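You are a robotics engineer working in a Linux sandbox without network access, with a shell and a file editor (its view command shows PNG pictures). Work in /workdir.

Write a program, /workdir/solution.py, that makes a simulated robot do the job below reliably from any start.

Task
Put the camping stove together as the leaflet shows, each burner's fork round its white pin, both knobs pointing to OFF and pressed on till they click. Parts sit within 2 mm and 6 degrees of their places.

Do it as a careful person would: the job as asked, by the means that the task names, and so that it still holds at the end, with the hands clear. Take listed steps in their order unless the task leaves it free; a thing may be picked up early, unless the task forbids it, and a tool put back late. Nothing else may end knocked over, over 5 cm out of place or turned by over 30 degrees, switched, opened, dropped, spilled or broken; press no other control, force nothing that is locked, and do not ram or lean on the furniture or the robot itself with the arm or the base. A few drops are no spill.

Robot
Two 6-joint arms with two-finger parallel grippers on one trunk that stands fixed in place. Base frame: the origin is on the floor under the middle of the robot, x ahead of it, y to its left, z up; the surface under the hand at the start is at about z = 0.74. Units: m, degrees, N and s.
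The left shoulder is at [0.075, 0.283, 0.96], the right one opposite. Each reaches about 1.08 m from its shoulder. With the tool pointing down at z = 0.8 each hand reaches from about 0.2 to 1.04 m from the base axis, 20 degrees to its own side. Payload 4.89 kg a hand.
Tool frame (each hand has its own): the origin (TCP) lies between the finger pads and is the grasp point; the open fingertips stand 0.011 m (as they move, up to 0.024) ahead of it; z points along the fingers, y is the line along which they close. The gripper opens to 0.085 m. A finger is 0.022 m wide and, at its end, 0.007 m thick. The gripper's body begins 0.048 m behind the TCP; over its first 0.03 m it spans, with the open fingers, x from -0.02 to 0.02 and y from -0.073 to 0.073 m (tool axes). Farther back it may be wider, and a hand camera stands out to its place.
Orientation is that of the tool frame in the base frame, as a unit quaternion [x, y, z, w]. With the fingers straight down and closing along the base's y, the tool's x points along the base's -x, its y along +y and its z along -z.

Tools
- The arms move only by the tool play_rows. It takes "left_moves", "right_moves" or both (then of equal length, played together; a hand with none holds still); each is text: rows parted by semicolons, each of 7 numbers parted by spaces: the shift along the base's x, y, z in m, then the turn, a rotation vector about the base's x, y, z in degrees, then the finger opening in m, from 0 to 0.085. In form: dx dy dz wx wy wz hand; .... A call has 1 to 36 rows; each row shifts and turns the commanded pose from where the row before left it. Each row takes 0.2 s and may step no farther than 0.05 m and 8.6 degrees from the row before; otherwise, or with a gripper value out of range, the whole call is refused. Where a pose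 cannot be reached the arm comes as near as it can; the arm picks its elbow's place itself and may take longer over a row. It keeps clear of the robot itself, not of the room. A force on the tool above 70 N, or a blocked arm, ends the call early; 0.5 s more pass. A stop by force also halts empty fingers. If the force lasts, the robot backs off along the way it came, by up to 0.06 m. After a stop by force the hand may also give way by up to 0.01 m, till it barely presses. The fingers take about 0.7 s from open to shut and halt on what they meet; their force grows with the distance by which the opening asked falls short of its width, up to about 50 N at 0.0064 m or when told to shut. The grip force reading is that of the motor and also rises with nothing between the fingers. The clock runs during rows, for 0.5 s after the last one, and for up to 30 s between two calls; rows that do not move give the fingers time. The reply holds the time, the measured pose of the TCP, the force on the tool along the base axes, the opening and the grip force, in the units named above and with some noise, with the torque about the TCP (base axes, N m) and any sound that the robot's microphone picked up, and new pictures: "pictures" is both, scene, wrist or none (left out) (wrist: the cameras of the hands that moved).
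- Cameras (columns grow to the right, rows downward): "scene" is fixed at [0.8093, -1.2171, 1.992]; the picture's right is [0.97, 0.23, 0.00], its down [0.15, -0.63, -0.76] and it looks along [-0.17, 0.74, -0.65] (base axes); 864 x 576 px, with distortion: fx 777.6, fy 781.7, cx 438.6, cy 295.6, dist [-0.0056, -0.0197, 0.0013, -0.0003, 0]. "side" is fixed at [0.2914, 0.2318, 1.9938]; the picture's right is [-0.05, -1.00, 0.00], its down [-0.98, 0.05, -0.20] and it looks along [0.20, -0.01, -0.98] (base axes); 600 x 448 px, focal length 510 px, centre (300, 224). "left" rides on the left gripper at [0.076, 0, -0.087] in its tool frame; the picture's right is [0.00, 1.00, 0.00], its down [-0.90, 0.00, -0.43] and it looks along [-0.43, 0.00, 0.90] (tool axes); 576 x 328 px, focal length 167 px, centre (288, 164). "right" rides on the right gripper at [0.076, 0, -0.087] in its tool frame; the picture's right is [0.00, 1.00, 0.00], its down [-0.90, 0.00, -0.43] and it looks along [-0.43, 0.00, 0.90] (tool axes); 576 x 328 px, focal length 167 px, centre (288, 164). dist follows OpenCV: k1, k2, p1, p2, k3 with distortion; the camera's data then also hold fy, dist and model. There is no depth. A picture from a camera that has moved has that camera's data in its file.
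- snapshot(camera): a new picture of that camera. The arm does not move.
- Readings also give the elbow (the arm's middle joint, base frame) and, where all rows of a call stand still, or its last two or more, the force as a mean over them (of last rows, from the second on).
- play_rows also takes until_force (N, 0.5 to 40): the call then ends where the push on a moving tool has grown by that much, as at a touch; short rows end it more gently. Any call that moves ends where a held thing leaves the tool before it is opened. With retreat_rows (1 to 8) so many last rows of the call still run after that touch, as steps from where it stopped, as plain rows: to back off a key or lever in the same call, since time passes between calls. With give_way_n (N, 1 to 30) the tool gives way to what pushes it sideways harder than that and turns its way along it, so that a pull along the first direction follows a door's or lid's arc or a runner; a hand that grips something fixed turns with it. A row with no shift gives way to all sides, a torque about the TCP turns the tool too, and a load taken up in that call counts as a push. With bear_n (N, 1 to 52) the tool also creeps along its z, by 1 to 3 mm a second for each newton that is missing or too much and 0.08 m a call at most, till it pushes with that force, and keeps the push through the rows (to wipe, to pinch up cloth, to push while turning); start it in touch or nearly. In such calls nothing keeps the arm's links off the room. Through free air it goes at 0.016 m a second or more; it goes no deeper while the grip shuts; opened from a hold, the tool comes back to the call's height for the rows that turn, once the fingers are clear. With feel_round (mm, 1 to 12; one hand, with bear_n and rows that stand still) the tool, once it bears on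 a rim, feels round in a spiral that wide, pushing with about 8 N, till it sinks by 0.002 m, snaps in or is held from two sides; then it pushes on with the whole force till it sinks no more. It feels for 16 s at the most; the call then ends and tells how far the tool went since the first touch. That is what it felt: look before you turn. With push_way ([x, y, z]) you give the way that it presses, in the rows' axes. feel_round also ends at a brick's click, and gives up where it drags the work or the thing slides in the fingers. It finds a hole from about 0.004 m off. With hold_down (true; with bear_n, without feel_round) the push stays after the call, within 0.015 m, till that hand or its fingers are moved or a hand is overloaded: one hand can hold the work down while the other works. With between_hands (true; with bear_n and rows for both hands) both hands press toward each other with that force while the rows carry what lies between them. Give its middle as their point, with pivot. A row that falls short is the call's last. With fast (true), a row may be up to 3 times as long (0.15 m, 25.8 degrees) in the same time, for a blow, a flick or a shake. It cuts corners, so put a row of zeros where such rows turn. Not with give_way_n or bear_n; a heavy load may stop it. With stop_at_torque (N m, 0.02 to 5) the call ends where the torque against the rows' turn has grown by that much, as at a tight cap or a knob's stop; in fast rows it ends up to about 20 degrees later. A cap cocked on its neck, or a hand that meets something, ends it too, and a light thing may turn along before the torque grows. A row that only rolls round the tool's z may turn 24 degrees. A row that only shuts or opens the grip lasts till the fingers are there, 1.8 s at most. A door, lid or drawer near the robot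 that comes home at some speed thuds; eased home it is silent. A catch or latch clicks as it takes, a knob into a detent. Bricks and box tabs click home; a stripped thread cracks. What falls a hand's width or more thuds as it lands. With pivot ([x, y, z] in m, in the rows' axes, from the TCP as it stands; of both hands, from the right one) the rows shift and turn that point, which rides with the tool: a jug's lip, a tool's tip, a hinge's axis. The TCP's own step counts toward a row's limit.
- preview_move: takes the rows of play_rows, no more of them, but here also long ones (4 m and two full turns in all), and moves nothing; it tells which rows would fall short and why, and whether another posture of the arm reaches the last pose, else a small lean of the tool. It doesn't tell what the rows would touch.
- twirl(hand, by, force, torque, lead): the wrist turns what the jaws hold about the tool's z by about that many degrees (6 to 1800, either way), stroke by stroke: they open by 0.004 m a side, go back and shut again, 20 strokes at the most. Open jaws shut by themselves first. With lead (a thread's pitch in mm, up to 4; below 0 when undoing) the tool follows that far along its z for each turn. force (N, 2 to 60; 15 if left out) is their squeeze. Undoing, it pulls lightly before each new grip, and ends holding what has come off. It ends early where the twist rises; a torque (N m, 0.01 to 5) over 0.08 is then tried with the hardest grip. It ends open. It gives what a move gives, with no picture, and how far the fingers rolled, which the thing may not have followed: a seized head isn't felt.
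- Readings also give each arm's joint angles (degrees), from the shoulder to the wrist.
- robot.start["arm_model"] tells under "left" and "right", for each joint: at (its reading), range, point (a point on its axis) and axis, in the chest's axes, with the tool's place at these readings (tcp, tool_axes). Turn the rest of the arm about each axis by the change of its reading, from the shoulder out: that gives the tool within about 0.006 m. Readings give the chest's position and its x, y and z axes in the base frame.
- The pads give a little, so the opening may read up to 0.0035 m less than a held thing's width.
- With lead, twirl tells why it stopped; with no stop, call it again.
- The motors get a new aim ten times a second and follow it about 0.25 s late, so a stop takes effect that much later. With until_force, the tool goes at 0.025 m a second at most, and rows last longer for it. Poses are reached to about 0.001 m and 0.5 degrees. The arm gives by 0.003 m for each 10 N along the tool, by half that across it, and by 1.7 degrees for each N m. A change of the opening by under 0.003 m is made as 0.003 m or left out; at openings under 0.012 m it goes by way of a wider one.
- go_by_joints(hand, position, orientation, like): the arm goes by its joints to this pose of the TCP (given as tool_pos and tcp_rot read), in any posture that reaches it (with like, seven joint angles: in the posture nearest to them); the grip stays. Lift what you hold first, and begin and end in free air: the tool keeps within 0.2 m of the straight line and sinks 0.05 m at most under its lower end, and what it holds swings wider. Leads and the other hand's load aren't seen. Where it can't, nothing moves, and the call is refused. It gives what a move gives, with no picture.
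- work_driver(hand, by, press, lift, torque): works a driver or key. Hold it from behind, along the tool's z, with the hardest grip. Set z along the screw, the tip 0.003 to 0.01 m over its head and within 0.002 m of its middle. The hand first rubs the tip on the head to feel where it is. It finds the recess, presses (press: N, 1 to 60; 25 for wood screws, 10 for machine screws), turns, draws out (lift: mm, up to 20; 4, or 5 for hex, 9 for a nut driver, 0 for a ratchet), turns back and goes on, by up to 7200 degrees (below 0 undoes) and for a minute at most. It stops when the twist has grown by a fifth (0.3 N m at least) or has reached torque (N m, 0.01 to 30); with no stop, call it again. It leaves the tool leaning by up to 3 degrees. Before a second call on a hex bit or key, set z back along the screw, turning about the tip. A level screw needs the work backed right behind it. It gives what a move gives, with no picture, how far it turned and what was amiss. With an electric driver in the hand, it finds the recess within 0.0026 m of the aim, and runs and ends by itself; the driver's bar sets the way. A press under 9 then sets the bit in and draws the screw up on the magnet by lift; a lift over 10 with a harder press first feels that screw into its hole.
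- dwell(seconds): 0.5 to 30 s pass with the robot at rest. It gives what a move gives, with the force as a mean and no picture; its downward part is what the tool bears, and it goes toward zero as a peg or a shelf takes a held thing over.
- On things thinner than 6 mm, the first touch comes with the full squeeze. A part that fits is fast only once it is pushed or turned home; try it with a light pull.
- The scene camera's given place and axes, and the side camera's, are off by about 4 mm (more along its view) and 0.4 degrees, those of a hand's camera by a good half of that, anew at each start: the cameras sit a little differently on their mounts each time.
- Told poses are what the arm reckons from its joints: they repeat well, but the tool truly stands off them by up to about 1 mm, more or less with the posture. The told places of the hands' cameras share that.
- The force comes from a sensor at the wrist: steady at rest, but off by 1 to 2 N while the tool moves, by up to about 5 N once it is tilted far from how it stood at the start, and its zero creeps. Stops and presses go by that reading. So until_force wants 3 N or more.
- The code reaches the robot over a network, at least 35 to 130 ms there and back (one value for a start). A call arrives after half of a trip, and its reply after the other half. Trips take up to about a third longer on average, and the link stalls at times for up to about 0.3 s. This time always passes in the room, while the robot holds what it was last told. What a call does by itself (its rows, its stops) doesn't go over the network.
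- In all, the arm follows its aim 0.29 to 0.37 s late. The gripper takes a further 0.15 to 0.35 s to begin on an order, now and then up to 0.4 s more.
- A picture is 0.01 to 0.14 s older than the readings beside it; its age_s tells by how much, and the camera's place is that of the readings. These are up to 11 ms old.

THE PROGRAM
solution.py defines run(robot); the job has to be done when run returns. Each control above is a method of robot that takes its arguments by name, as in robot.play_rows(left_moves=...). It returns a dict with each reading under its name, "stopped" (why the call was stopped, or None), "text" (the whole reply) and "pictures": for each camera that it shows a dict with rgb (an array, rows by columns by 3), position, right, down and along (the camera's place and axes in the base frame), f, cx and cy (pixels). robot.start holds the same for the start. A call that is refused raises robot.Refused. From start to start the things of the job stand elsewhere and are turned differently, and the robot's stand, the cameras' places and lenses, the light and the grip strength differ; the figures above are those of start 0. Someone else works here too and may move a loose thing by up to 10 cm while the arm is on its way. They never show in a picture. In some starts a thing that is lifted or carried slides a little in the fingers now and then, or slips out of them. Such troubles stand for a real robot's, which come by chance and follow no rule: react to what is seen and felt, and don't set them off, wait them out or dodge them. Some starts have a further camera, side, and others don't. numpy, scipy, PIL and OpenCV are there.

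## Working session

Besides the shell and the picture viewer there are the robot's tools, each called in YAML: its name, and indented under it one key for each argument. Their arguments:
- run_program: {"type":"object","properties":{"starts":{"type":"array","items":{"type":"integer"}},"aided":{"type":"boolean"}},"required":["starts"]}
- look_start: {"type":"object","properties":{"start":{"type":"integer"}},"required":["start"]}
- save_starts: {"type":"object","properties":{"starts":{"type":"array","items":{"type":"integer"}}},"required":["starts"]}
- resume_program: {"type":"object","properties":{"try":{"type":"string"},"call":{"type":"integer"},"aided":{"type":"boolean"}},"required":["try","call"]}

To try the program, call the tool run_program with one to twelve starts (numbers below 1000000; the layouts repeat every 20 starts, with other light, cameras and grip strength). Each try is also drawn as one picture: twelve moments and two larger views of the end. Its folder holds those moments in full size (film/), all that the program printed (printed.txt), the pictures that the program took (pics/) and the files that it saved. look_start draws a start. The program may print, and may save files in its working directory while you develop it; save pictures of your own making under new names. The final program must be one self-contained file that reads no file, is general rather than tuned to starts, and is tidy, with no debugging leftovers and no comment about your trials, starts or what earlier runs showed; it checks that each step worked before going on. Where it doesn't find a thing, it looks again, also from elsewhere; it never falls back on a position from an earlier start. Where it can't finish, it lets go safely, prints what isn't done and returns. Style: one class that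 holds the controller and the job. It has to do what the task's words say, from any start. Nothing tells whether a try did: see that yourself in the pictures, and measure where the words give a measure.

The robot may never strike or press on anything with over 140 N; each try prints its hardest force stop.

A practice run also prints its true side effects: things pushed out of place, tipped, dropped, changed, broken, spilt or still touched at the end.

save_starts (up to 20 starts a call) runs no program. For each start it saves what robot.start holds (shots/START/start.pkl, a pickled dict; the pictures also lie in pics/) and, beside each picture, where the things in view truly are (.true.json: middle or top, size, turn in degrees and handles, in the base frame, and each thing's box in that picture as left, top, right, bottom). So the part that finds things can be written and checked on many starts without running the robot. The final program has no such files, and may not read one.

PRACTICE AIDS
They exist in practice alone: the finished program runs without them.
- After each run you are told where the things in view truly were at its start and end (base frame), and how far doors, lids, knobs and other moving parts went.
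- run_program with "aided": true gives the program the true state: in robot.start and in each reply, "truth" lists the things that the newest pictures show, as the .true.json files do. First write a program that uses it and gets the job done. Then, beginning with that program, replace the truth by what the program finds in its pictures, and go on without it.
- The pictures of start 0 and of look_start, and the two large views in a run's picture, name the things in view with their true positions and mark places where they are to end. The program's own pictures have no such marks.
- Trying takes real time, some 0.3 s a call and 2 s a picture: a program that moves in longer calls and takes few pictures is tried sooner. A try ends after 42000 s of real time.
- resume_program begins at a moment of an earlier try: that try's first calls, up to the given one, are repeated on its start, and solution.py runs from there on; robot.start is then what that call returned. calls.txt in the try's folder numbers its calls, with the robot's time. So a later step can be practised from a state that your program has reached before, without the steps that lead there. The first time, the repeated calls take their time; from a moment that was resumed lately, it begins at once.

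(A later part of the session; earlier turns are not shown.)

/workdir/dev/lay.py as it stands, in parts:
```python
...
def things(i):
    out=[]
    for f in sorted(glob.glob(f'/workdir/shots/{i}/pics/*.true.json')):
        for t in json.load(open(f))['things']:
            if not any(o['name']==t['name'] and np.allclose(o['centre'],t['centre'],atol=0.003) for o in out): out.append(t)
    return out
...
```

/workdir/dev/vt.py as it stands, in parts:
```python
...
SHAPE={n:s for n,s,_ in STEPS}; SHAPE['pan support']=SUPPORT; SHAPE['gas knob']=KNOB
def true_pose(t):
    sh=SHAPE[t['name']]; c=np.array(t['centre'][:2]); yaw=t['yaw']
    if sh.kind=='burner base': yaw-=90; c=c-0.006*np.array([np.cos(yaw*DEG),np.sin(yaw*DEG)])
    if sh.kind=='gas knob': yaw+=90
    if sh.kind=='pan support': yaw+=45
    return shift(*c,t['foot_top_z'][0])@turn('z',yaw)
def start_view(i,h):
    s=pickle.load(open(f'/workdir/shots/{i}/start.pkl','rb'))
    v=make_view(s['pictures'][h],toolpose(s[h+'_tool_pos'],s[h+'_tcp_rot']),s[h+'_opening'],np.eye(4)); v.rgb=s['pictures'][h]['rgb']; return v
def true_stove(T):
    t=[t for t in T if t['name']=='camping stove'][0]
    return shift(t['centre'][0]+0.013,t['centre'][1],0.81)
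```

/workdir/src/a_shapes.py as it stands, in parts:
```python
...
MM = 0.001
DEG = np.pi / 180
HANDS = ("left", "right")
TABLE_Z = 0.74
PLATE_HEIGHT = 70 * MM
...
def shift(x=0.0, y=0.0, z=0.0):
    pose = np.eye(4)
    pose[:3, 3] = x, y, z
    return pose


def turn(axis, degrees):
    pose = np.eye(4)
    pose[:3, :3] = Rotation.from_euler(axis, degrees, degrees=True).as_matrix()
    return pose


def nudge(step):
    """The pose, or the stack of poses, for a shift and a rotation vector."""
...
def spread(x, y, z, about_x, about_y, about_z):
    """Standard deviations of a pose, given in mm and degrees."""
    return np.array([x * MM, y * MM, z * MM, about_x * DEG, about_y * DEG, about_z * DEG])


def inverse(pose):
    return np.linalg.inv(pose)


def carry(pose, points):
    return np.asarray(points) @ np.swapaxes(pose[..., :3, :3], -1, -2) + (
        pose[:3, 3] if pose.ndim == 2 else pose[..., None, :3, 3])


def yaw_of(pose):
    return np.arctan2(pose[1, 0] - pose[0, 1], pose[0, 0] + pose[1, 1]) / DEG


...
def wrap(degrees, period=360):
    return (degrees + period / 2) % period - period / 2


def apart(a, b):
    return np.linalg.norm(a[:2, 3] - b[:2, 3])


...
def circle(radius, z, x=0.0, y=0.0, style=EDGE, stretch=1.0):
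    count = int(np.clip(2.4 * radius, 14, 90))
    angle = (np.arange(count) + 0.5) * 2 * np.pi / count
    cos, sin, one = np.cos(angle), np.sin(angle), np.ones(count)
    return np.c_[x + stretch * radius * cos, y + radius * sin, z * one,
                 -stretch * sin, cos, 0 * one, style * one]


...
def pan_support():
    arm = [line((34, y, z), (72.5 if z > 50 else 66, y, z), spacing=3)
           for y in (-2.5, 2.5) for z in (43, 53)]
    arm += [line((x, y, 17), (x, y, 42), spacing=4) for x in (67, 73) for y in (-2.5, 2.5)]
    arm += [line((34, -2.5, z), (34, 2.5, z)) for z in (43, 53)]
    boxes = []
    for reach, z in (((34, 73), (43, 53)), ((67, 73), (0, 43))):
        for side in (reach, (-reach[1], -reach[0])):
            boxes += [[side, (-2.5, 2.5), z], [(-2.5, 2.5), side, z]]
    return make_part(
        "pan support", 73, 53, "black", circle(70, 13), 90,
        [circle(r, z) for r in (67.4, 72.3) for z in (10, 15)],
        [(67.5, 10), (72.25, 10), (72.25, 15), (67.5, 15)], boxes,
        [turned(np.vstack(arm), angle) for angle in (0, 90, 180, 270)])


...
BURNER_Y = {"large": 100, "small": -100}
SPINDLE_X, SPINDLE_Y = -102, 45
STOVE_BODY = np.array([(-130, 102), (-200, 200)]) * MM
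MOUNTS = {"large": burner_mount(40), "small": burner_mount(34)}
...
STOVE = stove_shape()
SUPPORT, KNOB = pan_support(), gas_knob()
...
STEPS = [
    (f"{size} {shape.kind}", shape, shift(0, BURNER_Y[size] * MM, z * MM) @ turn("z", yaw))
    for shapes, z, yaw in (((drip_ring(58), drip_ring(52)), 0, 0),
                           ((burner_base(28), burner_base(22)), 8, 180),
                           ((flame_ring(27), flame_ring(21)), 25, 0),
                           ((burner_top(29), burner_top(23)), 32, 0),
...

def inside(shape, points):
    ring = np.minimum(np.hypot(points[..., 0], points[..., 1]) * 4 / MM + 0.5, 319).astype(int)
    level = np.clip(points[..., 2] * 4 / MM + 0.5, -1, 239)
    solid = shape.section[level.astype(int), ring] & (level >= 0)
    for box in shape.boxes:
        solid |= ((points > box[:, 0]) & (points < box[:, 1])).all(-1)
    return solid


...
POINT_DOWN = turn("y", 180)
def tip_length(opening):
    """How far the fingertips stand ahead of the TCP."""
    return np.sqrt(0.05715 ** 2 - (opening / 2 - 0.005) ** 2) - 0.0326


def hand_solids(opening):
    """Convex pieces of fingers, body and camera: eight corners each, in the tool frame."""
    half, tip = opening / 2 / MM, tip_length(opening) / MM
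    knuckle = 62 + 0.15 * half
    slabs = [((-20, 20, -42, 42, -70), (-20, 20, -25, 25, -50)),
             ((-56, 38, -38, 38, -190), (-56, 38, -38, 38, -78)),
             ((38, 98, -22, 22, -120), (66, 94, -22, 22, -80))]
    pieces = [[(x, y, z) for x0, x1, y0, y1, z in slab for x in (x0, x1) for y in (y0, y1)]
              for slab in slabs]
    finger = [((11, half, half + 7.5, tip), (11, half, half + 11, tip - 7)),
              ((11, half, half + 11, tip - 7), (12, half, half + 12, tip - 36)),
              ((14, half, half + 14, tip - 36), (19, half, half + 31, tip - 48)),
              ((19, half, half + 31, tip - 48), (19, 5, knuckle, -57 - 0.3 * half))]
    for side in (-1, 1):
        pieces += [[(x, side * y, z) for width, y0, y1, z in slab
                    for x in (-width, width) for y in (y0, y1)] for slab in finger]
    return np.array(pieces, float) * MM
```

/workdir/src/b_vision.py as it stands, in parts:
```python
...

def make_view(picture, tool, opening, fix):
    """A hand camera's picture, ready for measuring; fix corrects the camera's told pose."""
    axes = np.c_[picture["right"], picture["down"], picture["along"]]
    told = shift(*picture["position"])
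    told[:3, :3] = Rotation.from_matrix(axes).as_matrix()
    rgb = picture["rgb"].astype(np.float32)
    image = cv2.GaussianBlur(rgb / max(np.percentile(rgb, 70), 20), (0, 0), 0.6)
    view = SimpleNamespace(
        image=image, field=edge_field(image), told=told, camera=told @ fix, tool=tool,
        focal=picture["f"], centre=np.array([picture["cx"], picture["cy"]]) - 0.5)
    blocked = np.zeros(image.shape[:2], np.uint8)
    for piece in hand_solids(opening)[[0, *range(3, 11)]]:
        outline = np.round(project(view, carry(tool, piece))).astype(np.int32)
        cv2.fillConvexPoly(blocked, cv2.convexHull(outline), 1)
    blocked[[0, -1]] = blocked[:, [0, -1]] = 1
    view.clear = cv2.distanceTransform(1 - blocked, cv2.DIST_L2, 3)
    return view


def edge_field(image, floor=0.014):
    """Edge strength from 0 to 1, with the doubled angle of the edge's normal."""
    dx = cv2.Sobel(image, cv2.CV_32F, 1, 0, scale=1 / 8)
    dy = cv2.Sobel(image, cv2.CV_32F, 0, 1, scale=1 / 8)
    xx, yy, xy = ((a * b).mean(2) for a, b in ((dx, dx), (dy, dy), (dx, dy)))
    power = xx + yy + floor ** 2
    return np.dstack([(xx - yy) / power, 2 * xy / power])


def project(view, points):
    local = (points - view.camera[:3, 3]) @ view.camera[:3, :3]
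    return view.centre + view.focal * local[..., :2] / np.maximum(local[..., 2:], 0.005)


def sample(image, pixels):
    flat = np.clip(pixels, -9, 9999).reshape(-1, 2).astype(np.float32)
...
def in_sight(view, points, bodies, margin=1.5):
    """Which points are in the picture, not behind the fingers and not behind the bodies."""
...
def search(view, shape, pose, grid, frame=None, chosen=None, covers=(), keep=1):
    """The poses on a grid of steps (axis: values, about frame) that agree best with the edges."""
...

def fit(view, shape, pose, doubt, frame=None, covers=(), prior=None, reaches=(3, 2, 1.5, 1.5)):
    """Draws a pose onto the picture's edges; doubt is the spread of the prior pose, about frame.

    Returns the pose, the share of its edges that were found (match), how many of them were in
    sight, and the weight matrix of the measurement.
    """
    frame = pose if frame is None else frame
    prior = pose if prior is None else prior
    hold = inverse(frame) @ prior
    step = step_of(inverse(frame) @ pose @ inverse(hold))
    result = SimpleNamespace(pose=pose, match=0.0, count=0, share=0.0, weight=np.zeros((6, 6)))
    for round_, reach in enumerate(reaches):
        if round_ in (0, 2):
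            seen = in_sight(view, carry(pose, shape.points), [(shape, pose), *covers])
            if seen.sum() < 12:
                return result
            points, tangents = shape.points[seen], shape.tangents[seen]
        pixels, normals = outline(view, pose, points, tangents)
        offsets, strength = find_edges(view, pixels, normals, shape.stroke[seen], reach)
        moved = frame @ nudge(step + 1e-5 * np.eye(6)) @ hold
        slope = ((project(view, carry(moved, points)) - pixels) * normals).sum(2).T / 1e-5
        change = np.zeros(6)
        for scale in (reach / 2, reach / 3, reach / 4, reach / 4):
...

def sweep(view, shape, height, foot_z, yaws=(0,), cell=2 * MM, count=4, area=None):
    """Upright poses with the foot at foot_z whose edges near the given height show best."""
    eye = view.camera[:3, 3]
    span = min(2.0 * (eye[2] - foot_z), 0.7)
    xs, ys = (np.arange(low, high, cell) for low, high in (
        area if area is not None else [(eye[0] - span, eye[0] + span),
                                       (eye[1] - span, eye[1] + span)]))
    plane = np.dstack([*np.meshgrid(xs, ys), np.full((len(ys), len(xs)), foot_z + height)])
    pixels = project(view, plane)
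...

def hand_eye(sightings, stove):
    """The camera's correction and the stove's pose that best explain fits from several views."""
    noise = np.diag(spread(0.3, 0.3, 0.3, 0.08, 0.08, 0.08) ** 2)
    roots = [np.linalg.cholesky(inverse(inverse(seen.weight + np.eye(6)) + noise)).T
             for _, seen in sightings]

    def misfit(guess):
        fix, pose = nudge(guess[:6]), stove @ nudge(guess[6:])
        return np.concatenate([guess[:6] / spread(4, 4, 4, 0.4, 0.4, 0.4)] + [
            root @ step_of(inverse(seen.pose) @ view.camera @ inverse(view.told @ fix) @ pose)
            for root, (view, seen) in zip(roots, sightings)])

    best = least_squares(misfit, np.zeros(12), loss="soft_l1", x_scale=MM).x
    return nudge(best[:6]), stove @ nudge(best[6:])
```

View /workdir/m.png

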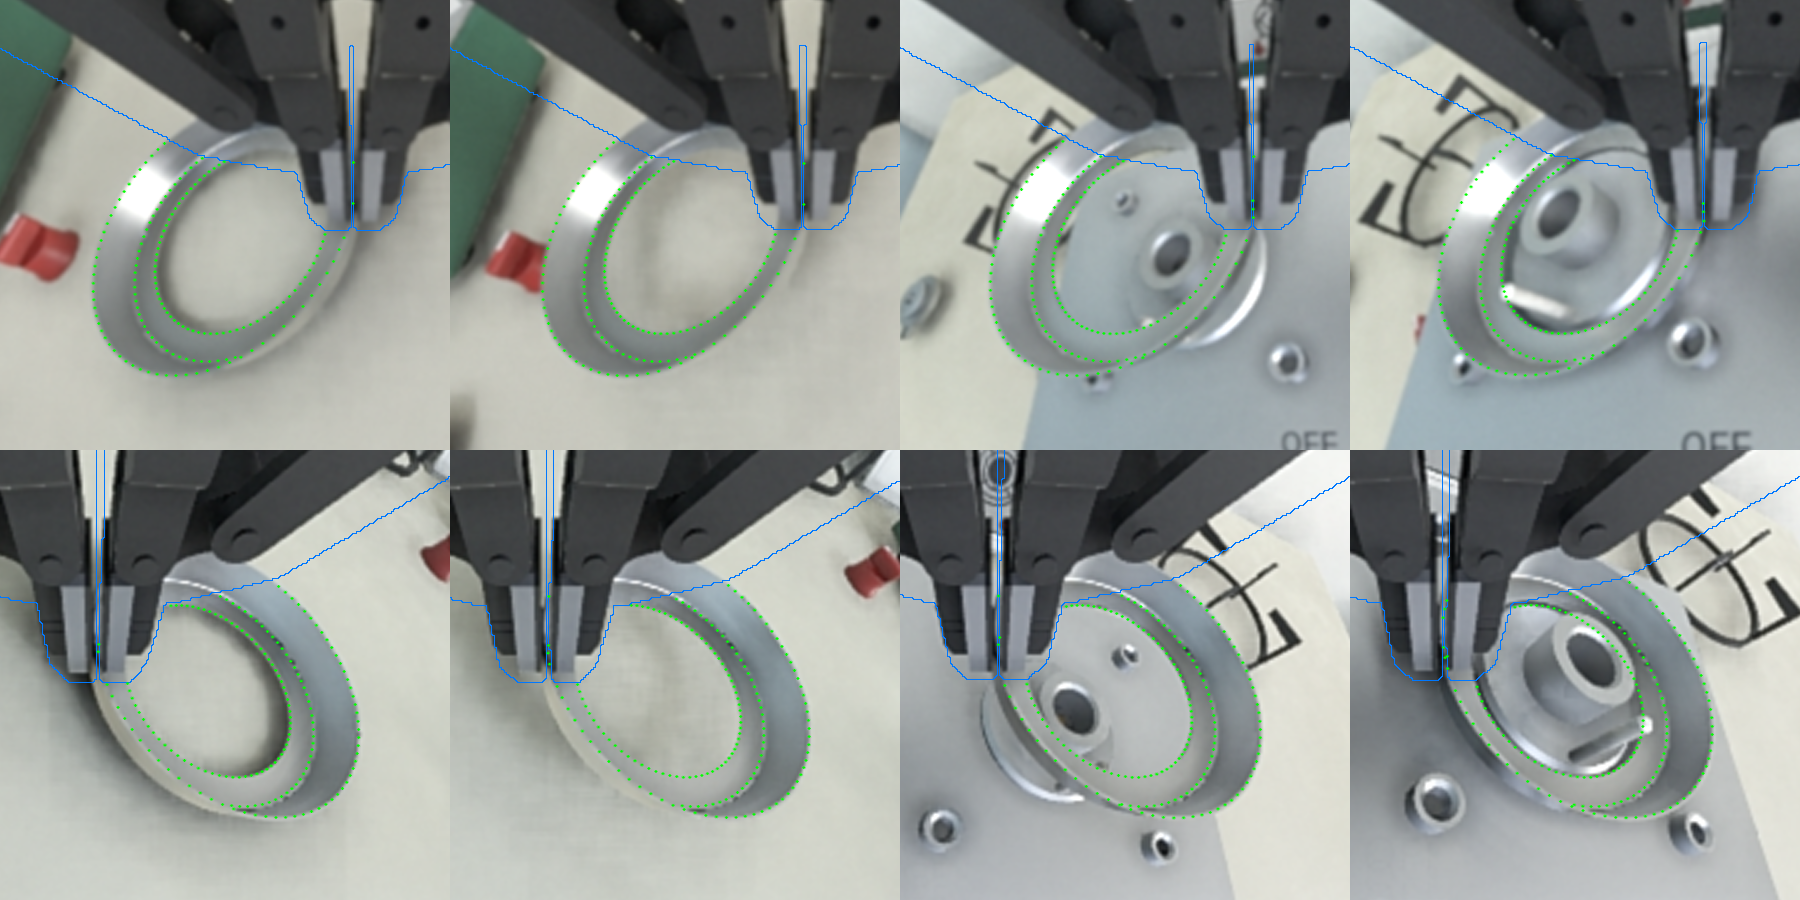

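```bash
cd /workdir; python3 - <<'E'
s=open('src/b_vision.py').read()
a=s.index('def make_view'); b=s.index('def edge_field')
s=s[:a]+'''def make_view(picture, tool, opening, fix):
    """A hand camera's picture, ready for measuring; fix corrects the camera's told pose."""
    told = shift(*picture["position"])
    told[:3, :3] = Rotation.from_matrix(
        np.c_[picture["right"], picture["down"], picture["along"]]).as_matrix()
    rgb = cv2.GaussianBlur(picture["rgb"].astype(np.float32) + 1, (0, 0), 0.6)
    grey = rgb.mean(2)
    low, high = np.percentile(grey, (50, 90))
    image = rgb / np.median(rgb[(grey >= low) & (grey <= high)], axis=0)
    view = SimpleNamespace(
        image=image, field=edge_field(image), tints=tints(image), told=told, camera=told @ fix,
        tool=tool, focal=picture["f"], centre=np.array([picture["cx"], picture["cy"]]) - 0.5,
        clear=np.pad(np.ones(np.subtract(grey.shape, 2)), 1))
    return masked(view, carry(tool, hand_solids(opening)[[0, *range(3, 11)]]))


def masked(view, solids):
    """The view without what the convex solids hide; clear is the distance to that in pixels."""
    free = (view.clear > 0).astype(np.uint8)
    for corners in solids:
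        pixels = np.round(project(view, corners)).astype(np.int32)
        cv2.fillConvexPoly(free, cv2.convexHull(pixels), 0)
    return SimpleNamespace(**{**vars(view), "clear": cv2.distanceTransform(free, cv2.DIST_L2, 3)})


def tints(image):
    """How well each pixel shows each of the parts' colours, from 0 to 1."""
    red = np.clip(np.log(image[..., 0] / image[..., 1]) / 0.15 - 1.5, 0, 1)
    brass = np.clip(np.log(image[..., 1] / image[..., 2]) / 0.15 - 1.2, 0, 1) * (1 - red)
    black = np.clip((0.58 - image.mean(2)) / 0.16, 0, 1) * (1 - red - brass)
    return {"red": red, "brass": brass, "black": black, "steel": 1 - red - brass - 0.6 * black}


'''+s[b:]
a=s.index('def sweep'); b=s.index('def hand_eye')
s=s[:a]+'''def from_above(view, z, centre, span, cell=2 * MM):
    """The picture laid out on the level plane at z."""
    xs, ys = (np.arange(middle - span, middle + span, cell) for middle in centre[:2])
    pixels = project(view, np.dstack([*np.meshgrid(xs, ys), np.full((len(ys), len(xs)), z)]))
    field = edge_field(sample(view.image, pixels)) * (sample(view.clear, pixels) > 2)[..., None]
    return SimpleNamespace(xs=xs, ys=ys, z=z, cell=cell, pixels=pixels,
                           field=cv2.GaussianBlur(field.astype(np.float32), (0, 0), 0.7))


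def correlate(layer, points, values, cell):
    """For each cell of the layer, the mean of value times layer at the points round that cell."""
    cells = np.round(points[:, :2] / cell).astype(int)
    half = abs(cells).max()
    kernel = np.zeros((2 * half + 1, 2 * half + 1), np.float32)
    np.add.at(kernel, (cells[:, 1] + half, cells[:, 0] + half), values / len(points))
    return cv2.filter2D(layer.astype(np.float32), -1, kernel, borderType=cv2.BORDER_CONSTANT)


def sweep(plane, shape, foot_z, yaws=(0,), bonus=0, count=3):
    """Upright poses, best first, whose edges near the plane show best in it."""
    flat = (abs(shape.points[:, 2] + foot_z - plane.z) < 4.5 * MM) & ~shape.stroke & ~shape.key
    found = []
    for yaw in yaws:
        pose = turn("z", yaw)
        angle = 2 * np.arctan2(*carry(pose, shape.tangents[flat])[:, 1::-1].T)
        score = bonus - sum(
            correlate(plane.field[..., channel], carry(pose, shape.points[flat]), wave, plane.cell)
            for channel, wave in enumerate((np.cos(angle), np.sin(angle))))
        for _ in range(count):
            row, column = np.unravel_index(score.argmax(), score.shape)
            found.append((score[row, column],
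                          shift(plane.xs[column], plane.ys[row], foot_z) @ pose))
            cv2.circle(score, (int(column), int(row)), int(0.015 / plane.cell), -1.0, -1)
    return [pose for _, pose in sorted(found, key=lambda entry: -entry[0])[:count]]


def colour_share(view, shape, pose, covers=()):
    skin = carry(pose, shape.skin)
    skin = skin[in_sight(view, skin, [(shape, pose), *covers])]
    return sample(view.tints[shape.colour], project(view, skin)).mean() if len(skin) else 0.0


def measure_upright(view, shape, pose, covers=()):
    """Position and turn of a part that stands near the given pose, with a score from 0 to 1."""
    if shape.period:
        turns = np.arange(0, shape.period, 1.5 * MM / shape.radius / DEG) * DEG
        pose = fit(view, shape, pose, spread(3, 3, 0.3, 0.1, 0.1, 0.1), chosen=~shape.key,
                   covers=covers, reaches=(3, 2)).pose
        pose = search(view, shape, pose, {5: turns}, chosen=shape.key)[0]
    if shape is KNOB:
        ends = carry(pose, [[(x * MM, 0, 27 * MM) for x in (side * 5, side * 7, side * 9)]
                            for side in (1, -1)])
        pointer, tail = sample(view.image, project(view, ends))[..., 1].mean(1)
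        pose = pose if pointer > tail else pose @ turn("z", 180)
    seen = fit(view, shape, pose, spread(3, 3, 0.3, 0.1, 0.1, 5), covers=covers)
    colour = min(1.0, 1.5 * colour_share(view, shape, seen.pose, covers))
    return SimpleNamespace(shape=shape, pose=seen.pose,
                           score=seen.match * colour * min(1.0, seen.share / 0.4))


def recognise(view, shapes, foot_z, centre, span, covers=()):
    """Sightings of upright parts within span of a centre; of those that overlap, the best."""
    plane = from_above(view, foot_z + 14 * MM, centre, span)
    layers = {colour: sample(tint, plane.pixels) for colour, tint in view.tints.items()}
    sightings = []
    for shape in shapes:
        bonus = 0.5 * correlate(layers[shape.colour], shape.skin, 1, plane.cell)
        sightings += [measure_upright(view, shape, pose, covers)
                      for pose in sweep(plane, shape, foot_z, bonus=bonus)]
    best = []
    for seen in sorted(sightings, key=lambda seen: -seen.score):
        if seen.score > 0.25 and not any(overlap(seen, other) for other in best):
            best.append(seen)
    return best


def overlap(one, other):
    return apart(one.pose, other.pose) < 0.6 * max(one.shape.radius, other.shape.radius)


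'''+s[b:]
s=s.replace('''def fit(view, shape, pose, doubt, frame=None, covers=(), prior=None, reaches=(3, 2, 1.5, 1.5)):''','''def fit(view, shape, pose, doubt, frame=None, covers=(), prior=None, chosen=True,
        reaches=(3, 2, 1.5, 1.5)):''')
s=s.replace('''            seen = in_sight(view, carry(pose, shape.points), [(shape, pose), *covers])
            if seen.sum() < 12:''','''            seen = chosen & in_sight(view, carry(pose, shape.points), [(shape, pose), *covers])
            if seen.sum() < 12:''')
open('src/b_vision.py','w').write(s)
s=open('src/a_shapes.py').read()
s=s.replace('''STOVE_BODY = np.array([(-130, 102), (-200, 200)]) * MM''','''STOVE_BODY = np.array(list(itertools.product((-130, 92), (-200, 200), (-70, 0)))) * MM''')
s=s.replace('''((-20, 20, -42, 42, -70), (-20, 20, -25, 25, -50))''','''((-20, 20, -42, 42, -70), (-15, 15, -25, 25, -55))''')
s=s.replace('''

def inside(shape, points):''','''SHAPES = [shape for _, shape, _ in STEPS[:8]] + [SUPPORT, KNOB]


def inside(shape, points):''')
open('src/a_shapes.py','w').write(s)
E
cat > dev/t7.py <<'E'
exec(open('/workdir/dev/vt.py').read())
import collections
NAME={id(s):n for n,s in SHAPE.items()}
good=collections.defaultdict(list); bad=[]; miss=[]
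t0=time.time()
for i in range(20):
    T=things(i); S=true_stove(T)
    for h in HANDS:
        v=masked(start_view(i,h),[carry(S,STOVE_BODY)])
        c=v.camera[:3,3]
        F=recognise(v,SHAPES,0.74,c+[0.08,0,0],0.4)
        hit=set()
        for f in F:
            t=[t for t in T if SHAPE.get(t['name']) is f.shape and apart(true_pose(t),f.pose)<0.015]
            if t:
                hit.add(id(t[0])); good[f.shape.kind].append([f.score,abs(wrap(yaw_of(f.pose)-yaw_of(true_pose(t[0])),f.shape.period or 1e-9))])
            else:
                near=min([t for t in T if t['name'] in SHAPE],key=lambda t:apart(true_pose(t),f.pose))
                bad.append((round(f.score,2),i,h,NAME[id(f.shape)],(inverse(S)@f.pose)[:2,3],near['name'],round(apart(true_pose(near),f.pose),3)))
        for t in T:
            if t['name'] in SHAPE and id(t) not in hit:
                P=true_pose(t)
                if in_sight(v,carry(P,SHAPE[t['name']].points),[]).mean()>0.8 and abs(P[:2,3]-c[:2]-[0.08,0]).max()<0.35: miss.append((i,h,t['name'],P[:2,3]-c[:2]))
print((time.time()-t0)/40)
for k,a in good.items(): print(k,len(a),np.percentile(a,[0,10,50,90,100],axis=0).T)
for b in sorted(bad,key=lambda b:-b[0])[:40]: print(b)
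print(len(bad)); 
for m in miss: print(m)
E
python3 dev/t7.py
```

```text
0.5544640600681305
flame ring 31 [[0.29 0.61 0.7  0.79 0.84]
 [0.   0.   0.   0.   0.  ]]
burner top 21 [[0.66 0.66 0.83 0.96 0.97]
 [0.   0.   0.   0.   0.  ]]
gas knob 28 [[  0.27   0.3    0.44   0.55   0.58]
 [  0.85   2.91   9.44 143.61 175.15]]
burner base 22 [[  0.3    0.41   0.5    0.56   0.61]
 [  0.06   0.13   0.9   12.74 157.41]]
drip ring 13 [[0.55 0.66 0.73 0.76 0.78]
 [0.   0.   0.   0.   0.  ]]
(np.float64(0.44), 18, 'left', 'small burner top', array([-0.18, -0.02]), 'large burner top', np.float64(0.015))
(np.float64(0.41), 9, 'right', 'large burner base', array([ 0.4 , -0.25]), 'pan support', np.float64(0.401))
(np.float64(0.39), 1, 'left', 'small burner top', array([-0.18, -0.14]), 'large burner top', np.float64(0.02))
(np.float64(0.38), 6, 'left', 'large burner base', array([ 0.4, -0. ]), 'pan support', np.float64(0.437))
(np.float64(0.38), 15, 'left', 'small flame ring', array([-0.17, -0.09]), 'large flame ring', np.float64(0.009))
(np.float64(0.37), 0, 'left', 'small drip ring', array([0.12, 0.32]), 'pan support', np.float64(0.021))
(np.float64(0.37), 1, 'right', 'small drip ring', array([-0.16, -0.42]), 'large drip ring', np.float64(0.011))
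(np.float64(0.37), 11, 'left', 'gas knob', array([-0.06,  0.38]), 'gas knob', np.float64(0.017))
(np.float64(0.36), 4, 'left', 'small burner base', array([0.24, 0.13]), 'pan support', np.float64(0.328))
(np.float64(0.36), 7, 'left', 'small burner base', array([0.28, 0.14]), 'pan support', np.float64(0.269))
(np.float64(0.36), 10, 'left', 'large burner base', array([-0.15, -0.27]), 'small burner base', np.float64(0.007))
(np.float64(0.35), 3, 'right', 'small drip ring', array([-0.09, -0.39]), 'large drip ring', np.float64(0.021))
(np.float64(0.35), 14, 'left', 'gas knob', array([-0.07,  0.38]), 'gas knob', np.float64(0.02))
(np.float64(0.34), 0, 'left', 'large drip ring', array([-0.18,  0.52]), 'small drip ring', np.float64(0.008))
(np.float64(0.34), 2, 'left', 'large burner base', array([0.36, 0.07]), 'pan support', np.float64(0.406))
(np.float64(0.34), 7, 'left', 'large burner base', array([0.26, 0.08]), 'pan support', np.float64(0.296))
(np.float64(0.34), 10, 'left', 'small burner base', array([-0.24,  0.27]), 'large burner base', np.float64(0.006))
(np.float64(0.34), 10, 'left', 'large drip ring', array([ 0.02, -0.3 ]), 'pan support', np.float64(0.017))
(np.float64(0.34), 19, 'right', 'small drip ring', array([-0.1 , -0.35]), 'large drip ring', np.float64(0.018))
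(np.float64(0.33), 3, 'left', 'large drip ring', array([0.01, 0.35]), 'pan support', np.float64(0.018))
(np.float64(0.33), 3, 'left', 'large burner base', array([ 0.32, -0.01]), 'pan support', np.float64(0.373))
(np.float64(0.33), 4, 'left', 'large burner base', array([0.33, 0.15]), 'pan support', np.float64(0.394))
(np.float64(0.33), 8, 'left', 'large drip ring', array([0.  , 0.39]), 'pan support', np.float64(0.009))
(np.float64(0.33), 10, 'left', 'small drip ring', array([0.03, 0.31]), 'pan support', np.float64(0.028))
(np.float64(0.33), 13, 'left', 'small burner base', array([0.28, 0.1 ]), 'pan support', np.float64(0.319))
(np.float64(0.33), 15, 'left', 'large drip ring', array([ 0.05, -0.33]), 'pan support', np.float64(0.02))
(np.float64(0.32), 2, 'left', 'large drip ring', array([ 0.05, -0.32]), 'pan support', np.float64(0.02))
(np.float64(0.32), 3, 'left', 'small burner base', array([0.18, 0.11]), 'pan support', np.float64(0.293))
(np.float64(0.32), 5, 'left', 'large burner base', array([0.27, 0.11]), 'pan support', np.float64(0.323))
(np.float64(0.32), 9, 'left', 'large burner base', array([ 0.22, -0.05]), 'pan support', np.float64(0.332))
(np.float64(0.32), 9, 'right', 'small burner base', array([ 0.32, -0.07]), 'pan support', np.float64(0.396))
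(np.float64(0.32), 13, 'left', 'small burner base', array([0.37, 0.11]), 'pan support', np.float64(0.378))
(np.float64(0.32), 13, 'left', 'large drip ring', array([ 0.08, -0.3 ]), 'pan support', np.float64(0.021))
(np.float64(0.32), 15, 'left', 'large burner base', array([ 0.37, -0.11]), 'pan support', np.float64(0.39))
(np.float64(0.32), 16, 'left', 'large burner base', array([0.37, 0.05]), 'pan support', np.float64(0.387))
(np.float64(0.32), 18, 'left', 'large burner base', array([ 0.25, -0.14]), 'pan support', np.float64(0.29))
(np.float64(0.31), 1, 'left', 'large burner base', array([0.21, 0.22]), 'pan support', np.float64(0.271))
(np.float64(0.31), 3, 'left', 'large burner base', array([0.2 , 0.18]), 'pan support', np.float64(0.252))
(np.float64(0.31), 5, 'left', 'large burner base', array([0.25, 0.04]), 'pan support', np.float64(0.352))
(np.float64(0.31), 12, 'left', 'large burner base', array([0.23, 0.1 ]), 'pan support', np.float64(0.281))
122
(0, 'right', 'pan support', array([0.33, 0.08]))
(1, 'left', 'pan support', array([ 0.05, -0.21]))
(1, 'right', 'large drip ring', array([-0.09,  0.24]))
(1, 'right', 'pan support', array([0.06, 0.34]))
(2, 'left', 'pan support', array([ 0.11, -0.3 ]))
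(2, 'right', 'pan support', array([0.22, 0.1 ]))
(3, 'left', 'large burner base', array([-0.11,  0.2 ]))
(3, 'left', 'pan support', array([0.11, 0.32]))
(3, 'left', 'small drip ring', array([-0.11,  0.3 ]))
(3, 'left', 'gas knob', array([-0.09, -0.26]))
(3, 'right', 'pan support', array([0.08, 0.13]))
(4, 'left', 'pan support', array([0.02, 0.29]))
(4, 'right', 'pan support', array([0.2 , 0.11]))
(5, 'left', 'pan support', array([0.05, 0.19]))
(5, 'right', 'pan support', array([0.34, 0.06]))
(6, 'left', 'pan support', array([ 0.08, -0.27]))
(6, 'right', 'pan support', array([0.22, 0.1 ]))
(7, 'left', 'pan support', array([0.12, 0.17]))
(7, 'right', 'pan support', array([0.06, 0.14]))
(8, 'right', 'pan support', array([0.12, 0.17]))
(9, 'left', 'pan support', array([0.16, 0.23]))
(9, 'left', 'small burner base', array([-0.11, -0.33]))
(9, 'right', 'pan support', array([0.02, 0.08]))
(10, 'left', 'large burner base', array([-0.04,  0.25]))
(10, 'left', 'pan support', array([0.23, 0.33]))
(10, 'left', 'small burner base', array([ 0.05, -0.29]))
(10, 'left', 'pan support', array([ 0.22, -0.33]))
(10, 'right', 'pan support', array([0.21, 0.07]))
(12, 'right', 'pan support', array([0.12, 0.07]))
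(13, 'left', 'pan support', array([0.14, 0.29]))
(13, 'right', 'pan support', array([-0.  ,  0.12]))
(14, 'left', 'large burner base', array([0.11, 0.2 ]))
(14, 'left', 'gas knob', array([0.1 , 0.35]))
(15, 'left', 'large burner base', array([-0.11,  0.27]))
(15, 'left', 'pan support', array([0.1 , 0.34]))
(15, 'left', 'pan support', array([ 0.08, -0.33]))
(15, 'right', 'pan support', array([0.01, 0.13]))
(16, 'left', 'pan support', array([0.07, 0.26]))
(16, 'left', 'small burner base', array([-0.11, -0.33]))
(16, 'right', 'pan support', array([0.08, 0.17]))
(17, 'left', 'pan support', array([0.15, 0.31]))
(17, 'left', 'pan support', array([ 0.19, -0.33]))
(17, 'right', 'pan support', array([0.18, 0.22]))
(18, 'left', 'pan support', array([ 0.1 , -0.26]))
(18, 'right', 'gas knob', array([0.06, 0.25]))
(19, 'left', 'pan support', array([0.11, 0.32]))
(19, 'right', 'pan support', array([0.08, 0.05]))
```

```bash
cd /workdir; sed -i 's/"black", circle(70, 13), 90,/"black", circle(70, 15), 90,/' src/a_shapes.py
cat > src/c_plan.py <<'E'


# ---------------------------------------------------------------- grasps and room

def grasps(shape):
    """Ways to hold a part: the tool's pose in the part's frame, the way in, and the openings."""
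    radius = shape.radius / MM
    # Each hold: the fingertips' frame, the width between the pads, the opening to come with.
    if shape.kind == "drip ring":
        holds = [(shift(0, side * (radius - 0.8) * MM, 15 * MM) @ turn("x", -21 * side)
                  @ shift(0, 0, -9.5 * MM), 3.5, 14, 0) for side in (-1, 1)]
    elif shape.kind == "burner base":
        holds = [(shift(0, 0, 7 * MM) @ turn("z", 180 + angle), 2 * radius, 2 * radius + 12,
                  abs(angle) / 150) for angle in (0, -20, 20, -40, 40, -140, 140, -160, 160, 180)]
    elif shape.kind == "pan support":
        holds = [(shift(47 * MM, 0, 38 * MM) @ turn("z", angle), 4.7, 18, angle / 90)
                 for angle in (0, 180)]
    elif shape.kind == "gas knob":
        holds = [(shift(0, 0, 16.5 * MM) @ turn("z", angle), 8.8, 22, 0) for angle in (0, 180)]
    else:
        holds = [(shift(0, 0, 3 * MM), 2 * radius, 2 * radius + 12, 0)]
    return [SimpleNamespace(
        tool=tips @ shift(0, 0, 9 * MM * abs(np.sin(lean * DEG))) @ turn("y", lean) @ POINT_DOWN
        @ shift(0, 0, -tip_length(width * MM)),
        way=tips[:3, 2], width=width * MM, opening=opening * MM, cost=cost + abs(lean) / 12)
        for tips, width, opening, cost in holds for lean in (0, -10, 10, -20, 20)]


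def alike(shape, pose):
    """The poses in which a part lies just as it does in this one."""
    return np.array([pose @ turn("z", angle) for angle in range(0, 360, shape.period or 15)])


def hand_points(opening):
    """Points on the edges of the hand's pieces, in the tool frame."""
    share = np.linspace(0, 1, 4)[:, None]
    edges = [(a, a ^ bit) for a in range(8) for bit in (1, 2, 4) if a < a ^ bit]
    points = [piece[a] + share * (piece[b] - piece[a])
              for piece in hand_solids(opening) for a, b in edges]
    return np.unique(np.round(np.vstack(points), 4), axis=0)


MARGINS = np.array([2, 6, 10, 16]) * MM
MAP_CORNER, MAP_CELL, MAP_SIZE = np.array([0.0, -0.9]), 2 * MM, (700, 900)


def relief(stove, bodies):
    """Maps of the highest thing near each spot, one for each of the margins."""
    heights = np.zeros(MAP_SIZE, np.float32)
    body = np.round((carry(stove, STOVE_BODY)[:, :2] - MAP_CORNER) / MAP_CELL).astype(np.int32)
    cv2.fillConvexPoly(heights, cv2.convexHull(body[:, ::-1]), float(stove[2, 3]))
    for shape, pose in [(STOVE, stove), *bodies]:
        points = carry(pose, np.vstack([shape.points, shape.boxes[..., 0], shape.boxes[..., 1]]))
        np.maximum.at(heights, map_cells(points), points[:, 2])
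    return [cv2.dilate(heights, cv2.getStructuringElement(
        cv2.MORPH_ELLIPSE, (2 * round(margin / MAP_CELL) + 1,) * 2)) for margin in MARGINS]


def map_cells(points):
    cells = np.round((points[..., :2] - MAP_CORNER) / MAP_CELL).astype(int)
    return tuple(np.moveaxis(np.clip(cells, 0, np.subtract(MAP_SIZE, 1)), -1, 0))


def crowding(maps, stove, points):
    """Cost of each set of points for coming near to things, or to where the leaflet may lean."""
    cells = map_cells(points)
    cost = sum(weight * (points[..., 2] < heights[cells] + margin / 3).any(-1)
               for weight, heights, margin in zip((30, 4, 1.5, 0.5), maps, MARGINS))
    x, y, z = np.moveaxis(carry(inverse(stove), points), -1, 0)
    depth = np.minimum(x - 0.105 - 0.7 * (z + PLATE_HEIGHT), np.minimum(0.36 - abs(y), 0.22 - z))
    return cost + np.maximum(depth.max(-1), 0) / 0.01


def posture(base, tools):
    """How far the wrist is from the arm's base axis, and where the arm's plane heads."""
    wrist = tools[..., :2, 3] - 0.242 * tools[..., :2, 2] - base[:2]
    distance = np.linalg.norm(wrist, axis=-1)
    offset = np.sign(base[1]) * np.arcsin(0.134 / np.maximum(distance, 0.14))
    return distance, (np.arctan2(wrist[..., 1], wrist[..., 0]) + offset) / DEG


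def wrist_roll(base, tools):
    """The tool's turn about the vertical, counted on within the range of the last joint."""
    heading = posture(base, tools)[1]
    return heading + wrap(yaw_of(tools @ POINT_DOWN) - heading)


def strain(base, tools):
    """Cost of tool poses for being near to the arm's limits or having the camera face back."""
    distance, heading = posture(base, tools)
    yaw = wrist_roll(base, tools)
    return (np.maximum(0.35 - distance, 0) ** 2 / 0.03 ** 2
            + np.maximum(distance - 0.83, 0) ** 2 / 0.03 ** 2
            + np.maximum(abs(yaw - heading) - 150, 0) ** 2 / 10 ** 2 + (yaw / 110) ** 2)


def glide(base, start, goal, stride):
    """Tool poses from start to goal, one a row, that keep the wrist off the arm's base."""
    yaws = wrist_roll(base, np.array([start, goal]))
    leans = [turn("z", -yaw)[:3, :3] @ pose[:3, :3] for yaw, pose in zip(yaws, (start, goal))]
    tip = Rotation.from_matrix(leans[1] @ leans[0].T).as_rotvec()
    way = goal[:3, 3] - start[:3, 3]
    swing = abs(yaws[1] - yaws[0]) + np.linalg.norm(tip) / DEG
    count = int(max(np.linalg.norm(way) / stride, swing / 8)) + 1
    nearest = np.minimum(posture(base, np.array([start, goal]))[0], 0.34)
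    poses = []
    for share in np.arange(1, count + 1) / count:
        pose = turn("z", yaws[0] + share * (yaws[1] - yaws[0])) @ nudge([0, 0, 0, *share * tip])
        pose[:3, :3] = pose[:3, :3] @ leans[0]
        pose[:3, 3] = start[:3, 3] + share * way
        outward = pose[:2, 3] - 0.242 * pose[:2, 2] - base[:2]
        lack = nearest[0] + share * (nearest[1] - nearest[0]) - np.linalg.norm(outward)
        pose[:2, 3] += max(lack, 0) * outward / np.linalg.norm(outward)
        poses.append(pose)
    return poses


def rows_of(poses, opening):
    """The rows that lead through the poses, from the first one on."""
    rows = []
    for before, after in zip(poses, poses[1:]):
        swing = Rotation.from_matrix(after[:3, :3] @ before[:3, :3].T).as_rotvec(degrees=True)
        rows.append(" ".join(f"{value:.6f}" for value in (
            *(after[:3, 3] - before[:3, 3]), *swing, opening)))
    return rows


def raised(pose, z):
    return shift(0, 0, z - pose[2, 3]) @ pose
E
python3 - <<'E'
s=open('/workdir/src/a_shapes.py').read()
s=s.replace("np.arctan2(pose[1, 0] - pose[0, 1], pose[0, 0] + pose[1, 1]) / DEG","np.arctan2(pose[..., 1, 0] - pose[..., 0, 1], pose[..., 0, 0] + pose[..., 1, 1]) / DEG")
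open('/workdir/src/a_shapes.py','w').write(s)
E
cat > src/d_job.py <<'E'


# ---------------------------------------------------------------- the job

WIDE = 0.085
HOVER = {"drip ring": 40, "burner base": 18, "flame ring": 13, "burner top": 12,
         "pan support": 12, "gas knob": 20}


class StoveAssembly:
    """Moves the two arms, keeps track of what lies where, and fits the parts in order."""

    def __init__(self, robot):
        self.robot = robot
        self.reading = robot.start
        self.base = {hand: np.array(robot.start["arm_model"][hand]["point"][0])
                     + robot.start["chest position"] for hand in HANDS}
        self.opening = dict.fromkeys(HANDS, WIDE)
        self.fix = dict.fromkeys(HANDS, np.eye(4))
        self.stove = None
        self.table = TABLE_Z
        self.loose = []
        self.seated = {}

    # ------------------------------------------------------------ moving

    def tool(self, hand):
        pose = shift(*self.reading[hand + "_tool_pos"])
        pose[:3, :3] = Rotation.from_quat(self.reading[hand + "_tcp_rot"]).as_matrix()
        return pose

    def gap(self, hand):
        return self.reading[hand + "_opening"]

    def path(self, hand, goals, stride=0.04):
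        """Poses a row apart through the goals, with a pause at each."""
        poses = [self.tool(hand)]
        for goal in goals:
            poses += glide(self.base[hand], poses[-1], goal, stride) + [goal]
        return poses

    def move(self, hand, *goals, opening=None, stride=0.04, wait=0, pictures="none", **guards):
        """Plays the way through the goals; tells whether it ran to its end."""
        if opening is not None:
            self.opening[hand] = opening
        poses = self.path(hand, goals, stride)
        rows = rows_of(poses + poses[-1:] * wait, self.opening[hand])
        for first in range(0, len(rows), 36):
            self.reading = self.robot.play_rows(
                **{hand + "_moves": ";".join(rows[first:first + 36])}, **guards,
                pictures=pictures if first + 36 >= len(rows) else "none")
            if self.reading["stopped"]:
                return False
        return True

    def look(self, hand, *goals, opening=None):
        """Moves through the goals and takes a picture with that hand's camera."""
        self.move(hand, *goals, opening=opening, wait=1, pictures="wrist")
        picture = (self.reading.get("pictures") or {}).get(hand)
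        if picture is None:
            picture = self.robot.snapshot(camera=hand)["pictures"][hand]
        return make_view(picture, self.tool(hand), max(self.gap(hand), 0), self.fix[hand])

    def reachable(self, hand, goals):
        rows = rows_of(self.path(hand, goals, stride=4)[::1], self.opening[hand])
        return True

    def bodies(self, without=None):
        """Shape and pose of all that stands on the stove or lies on the table."""
        return self.on_stove() + [(seen.shape, seen.pose) for seen in self.loose
                                  if seen is not without]

    def on_stove(self):
        return ([(MOUNTS[size], self.stove @ shift(0, y * MM, 0)) for size, y in BURNER_Y.items()]
                + [(shape, self.stove @ pose) for shape, pose in self.seated.values()])
E
```

```text
(no output)
```

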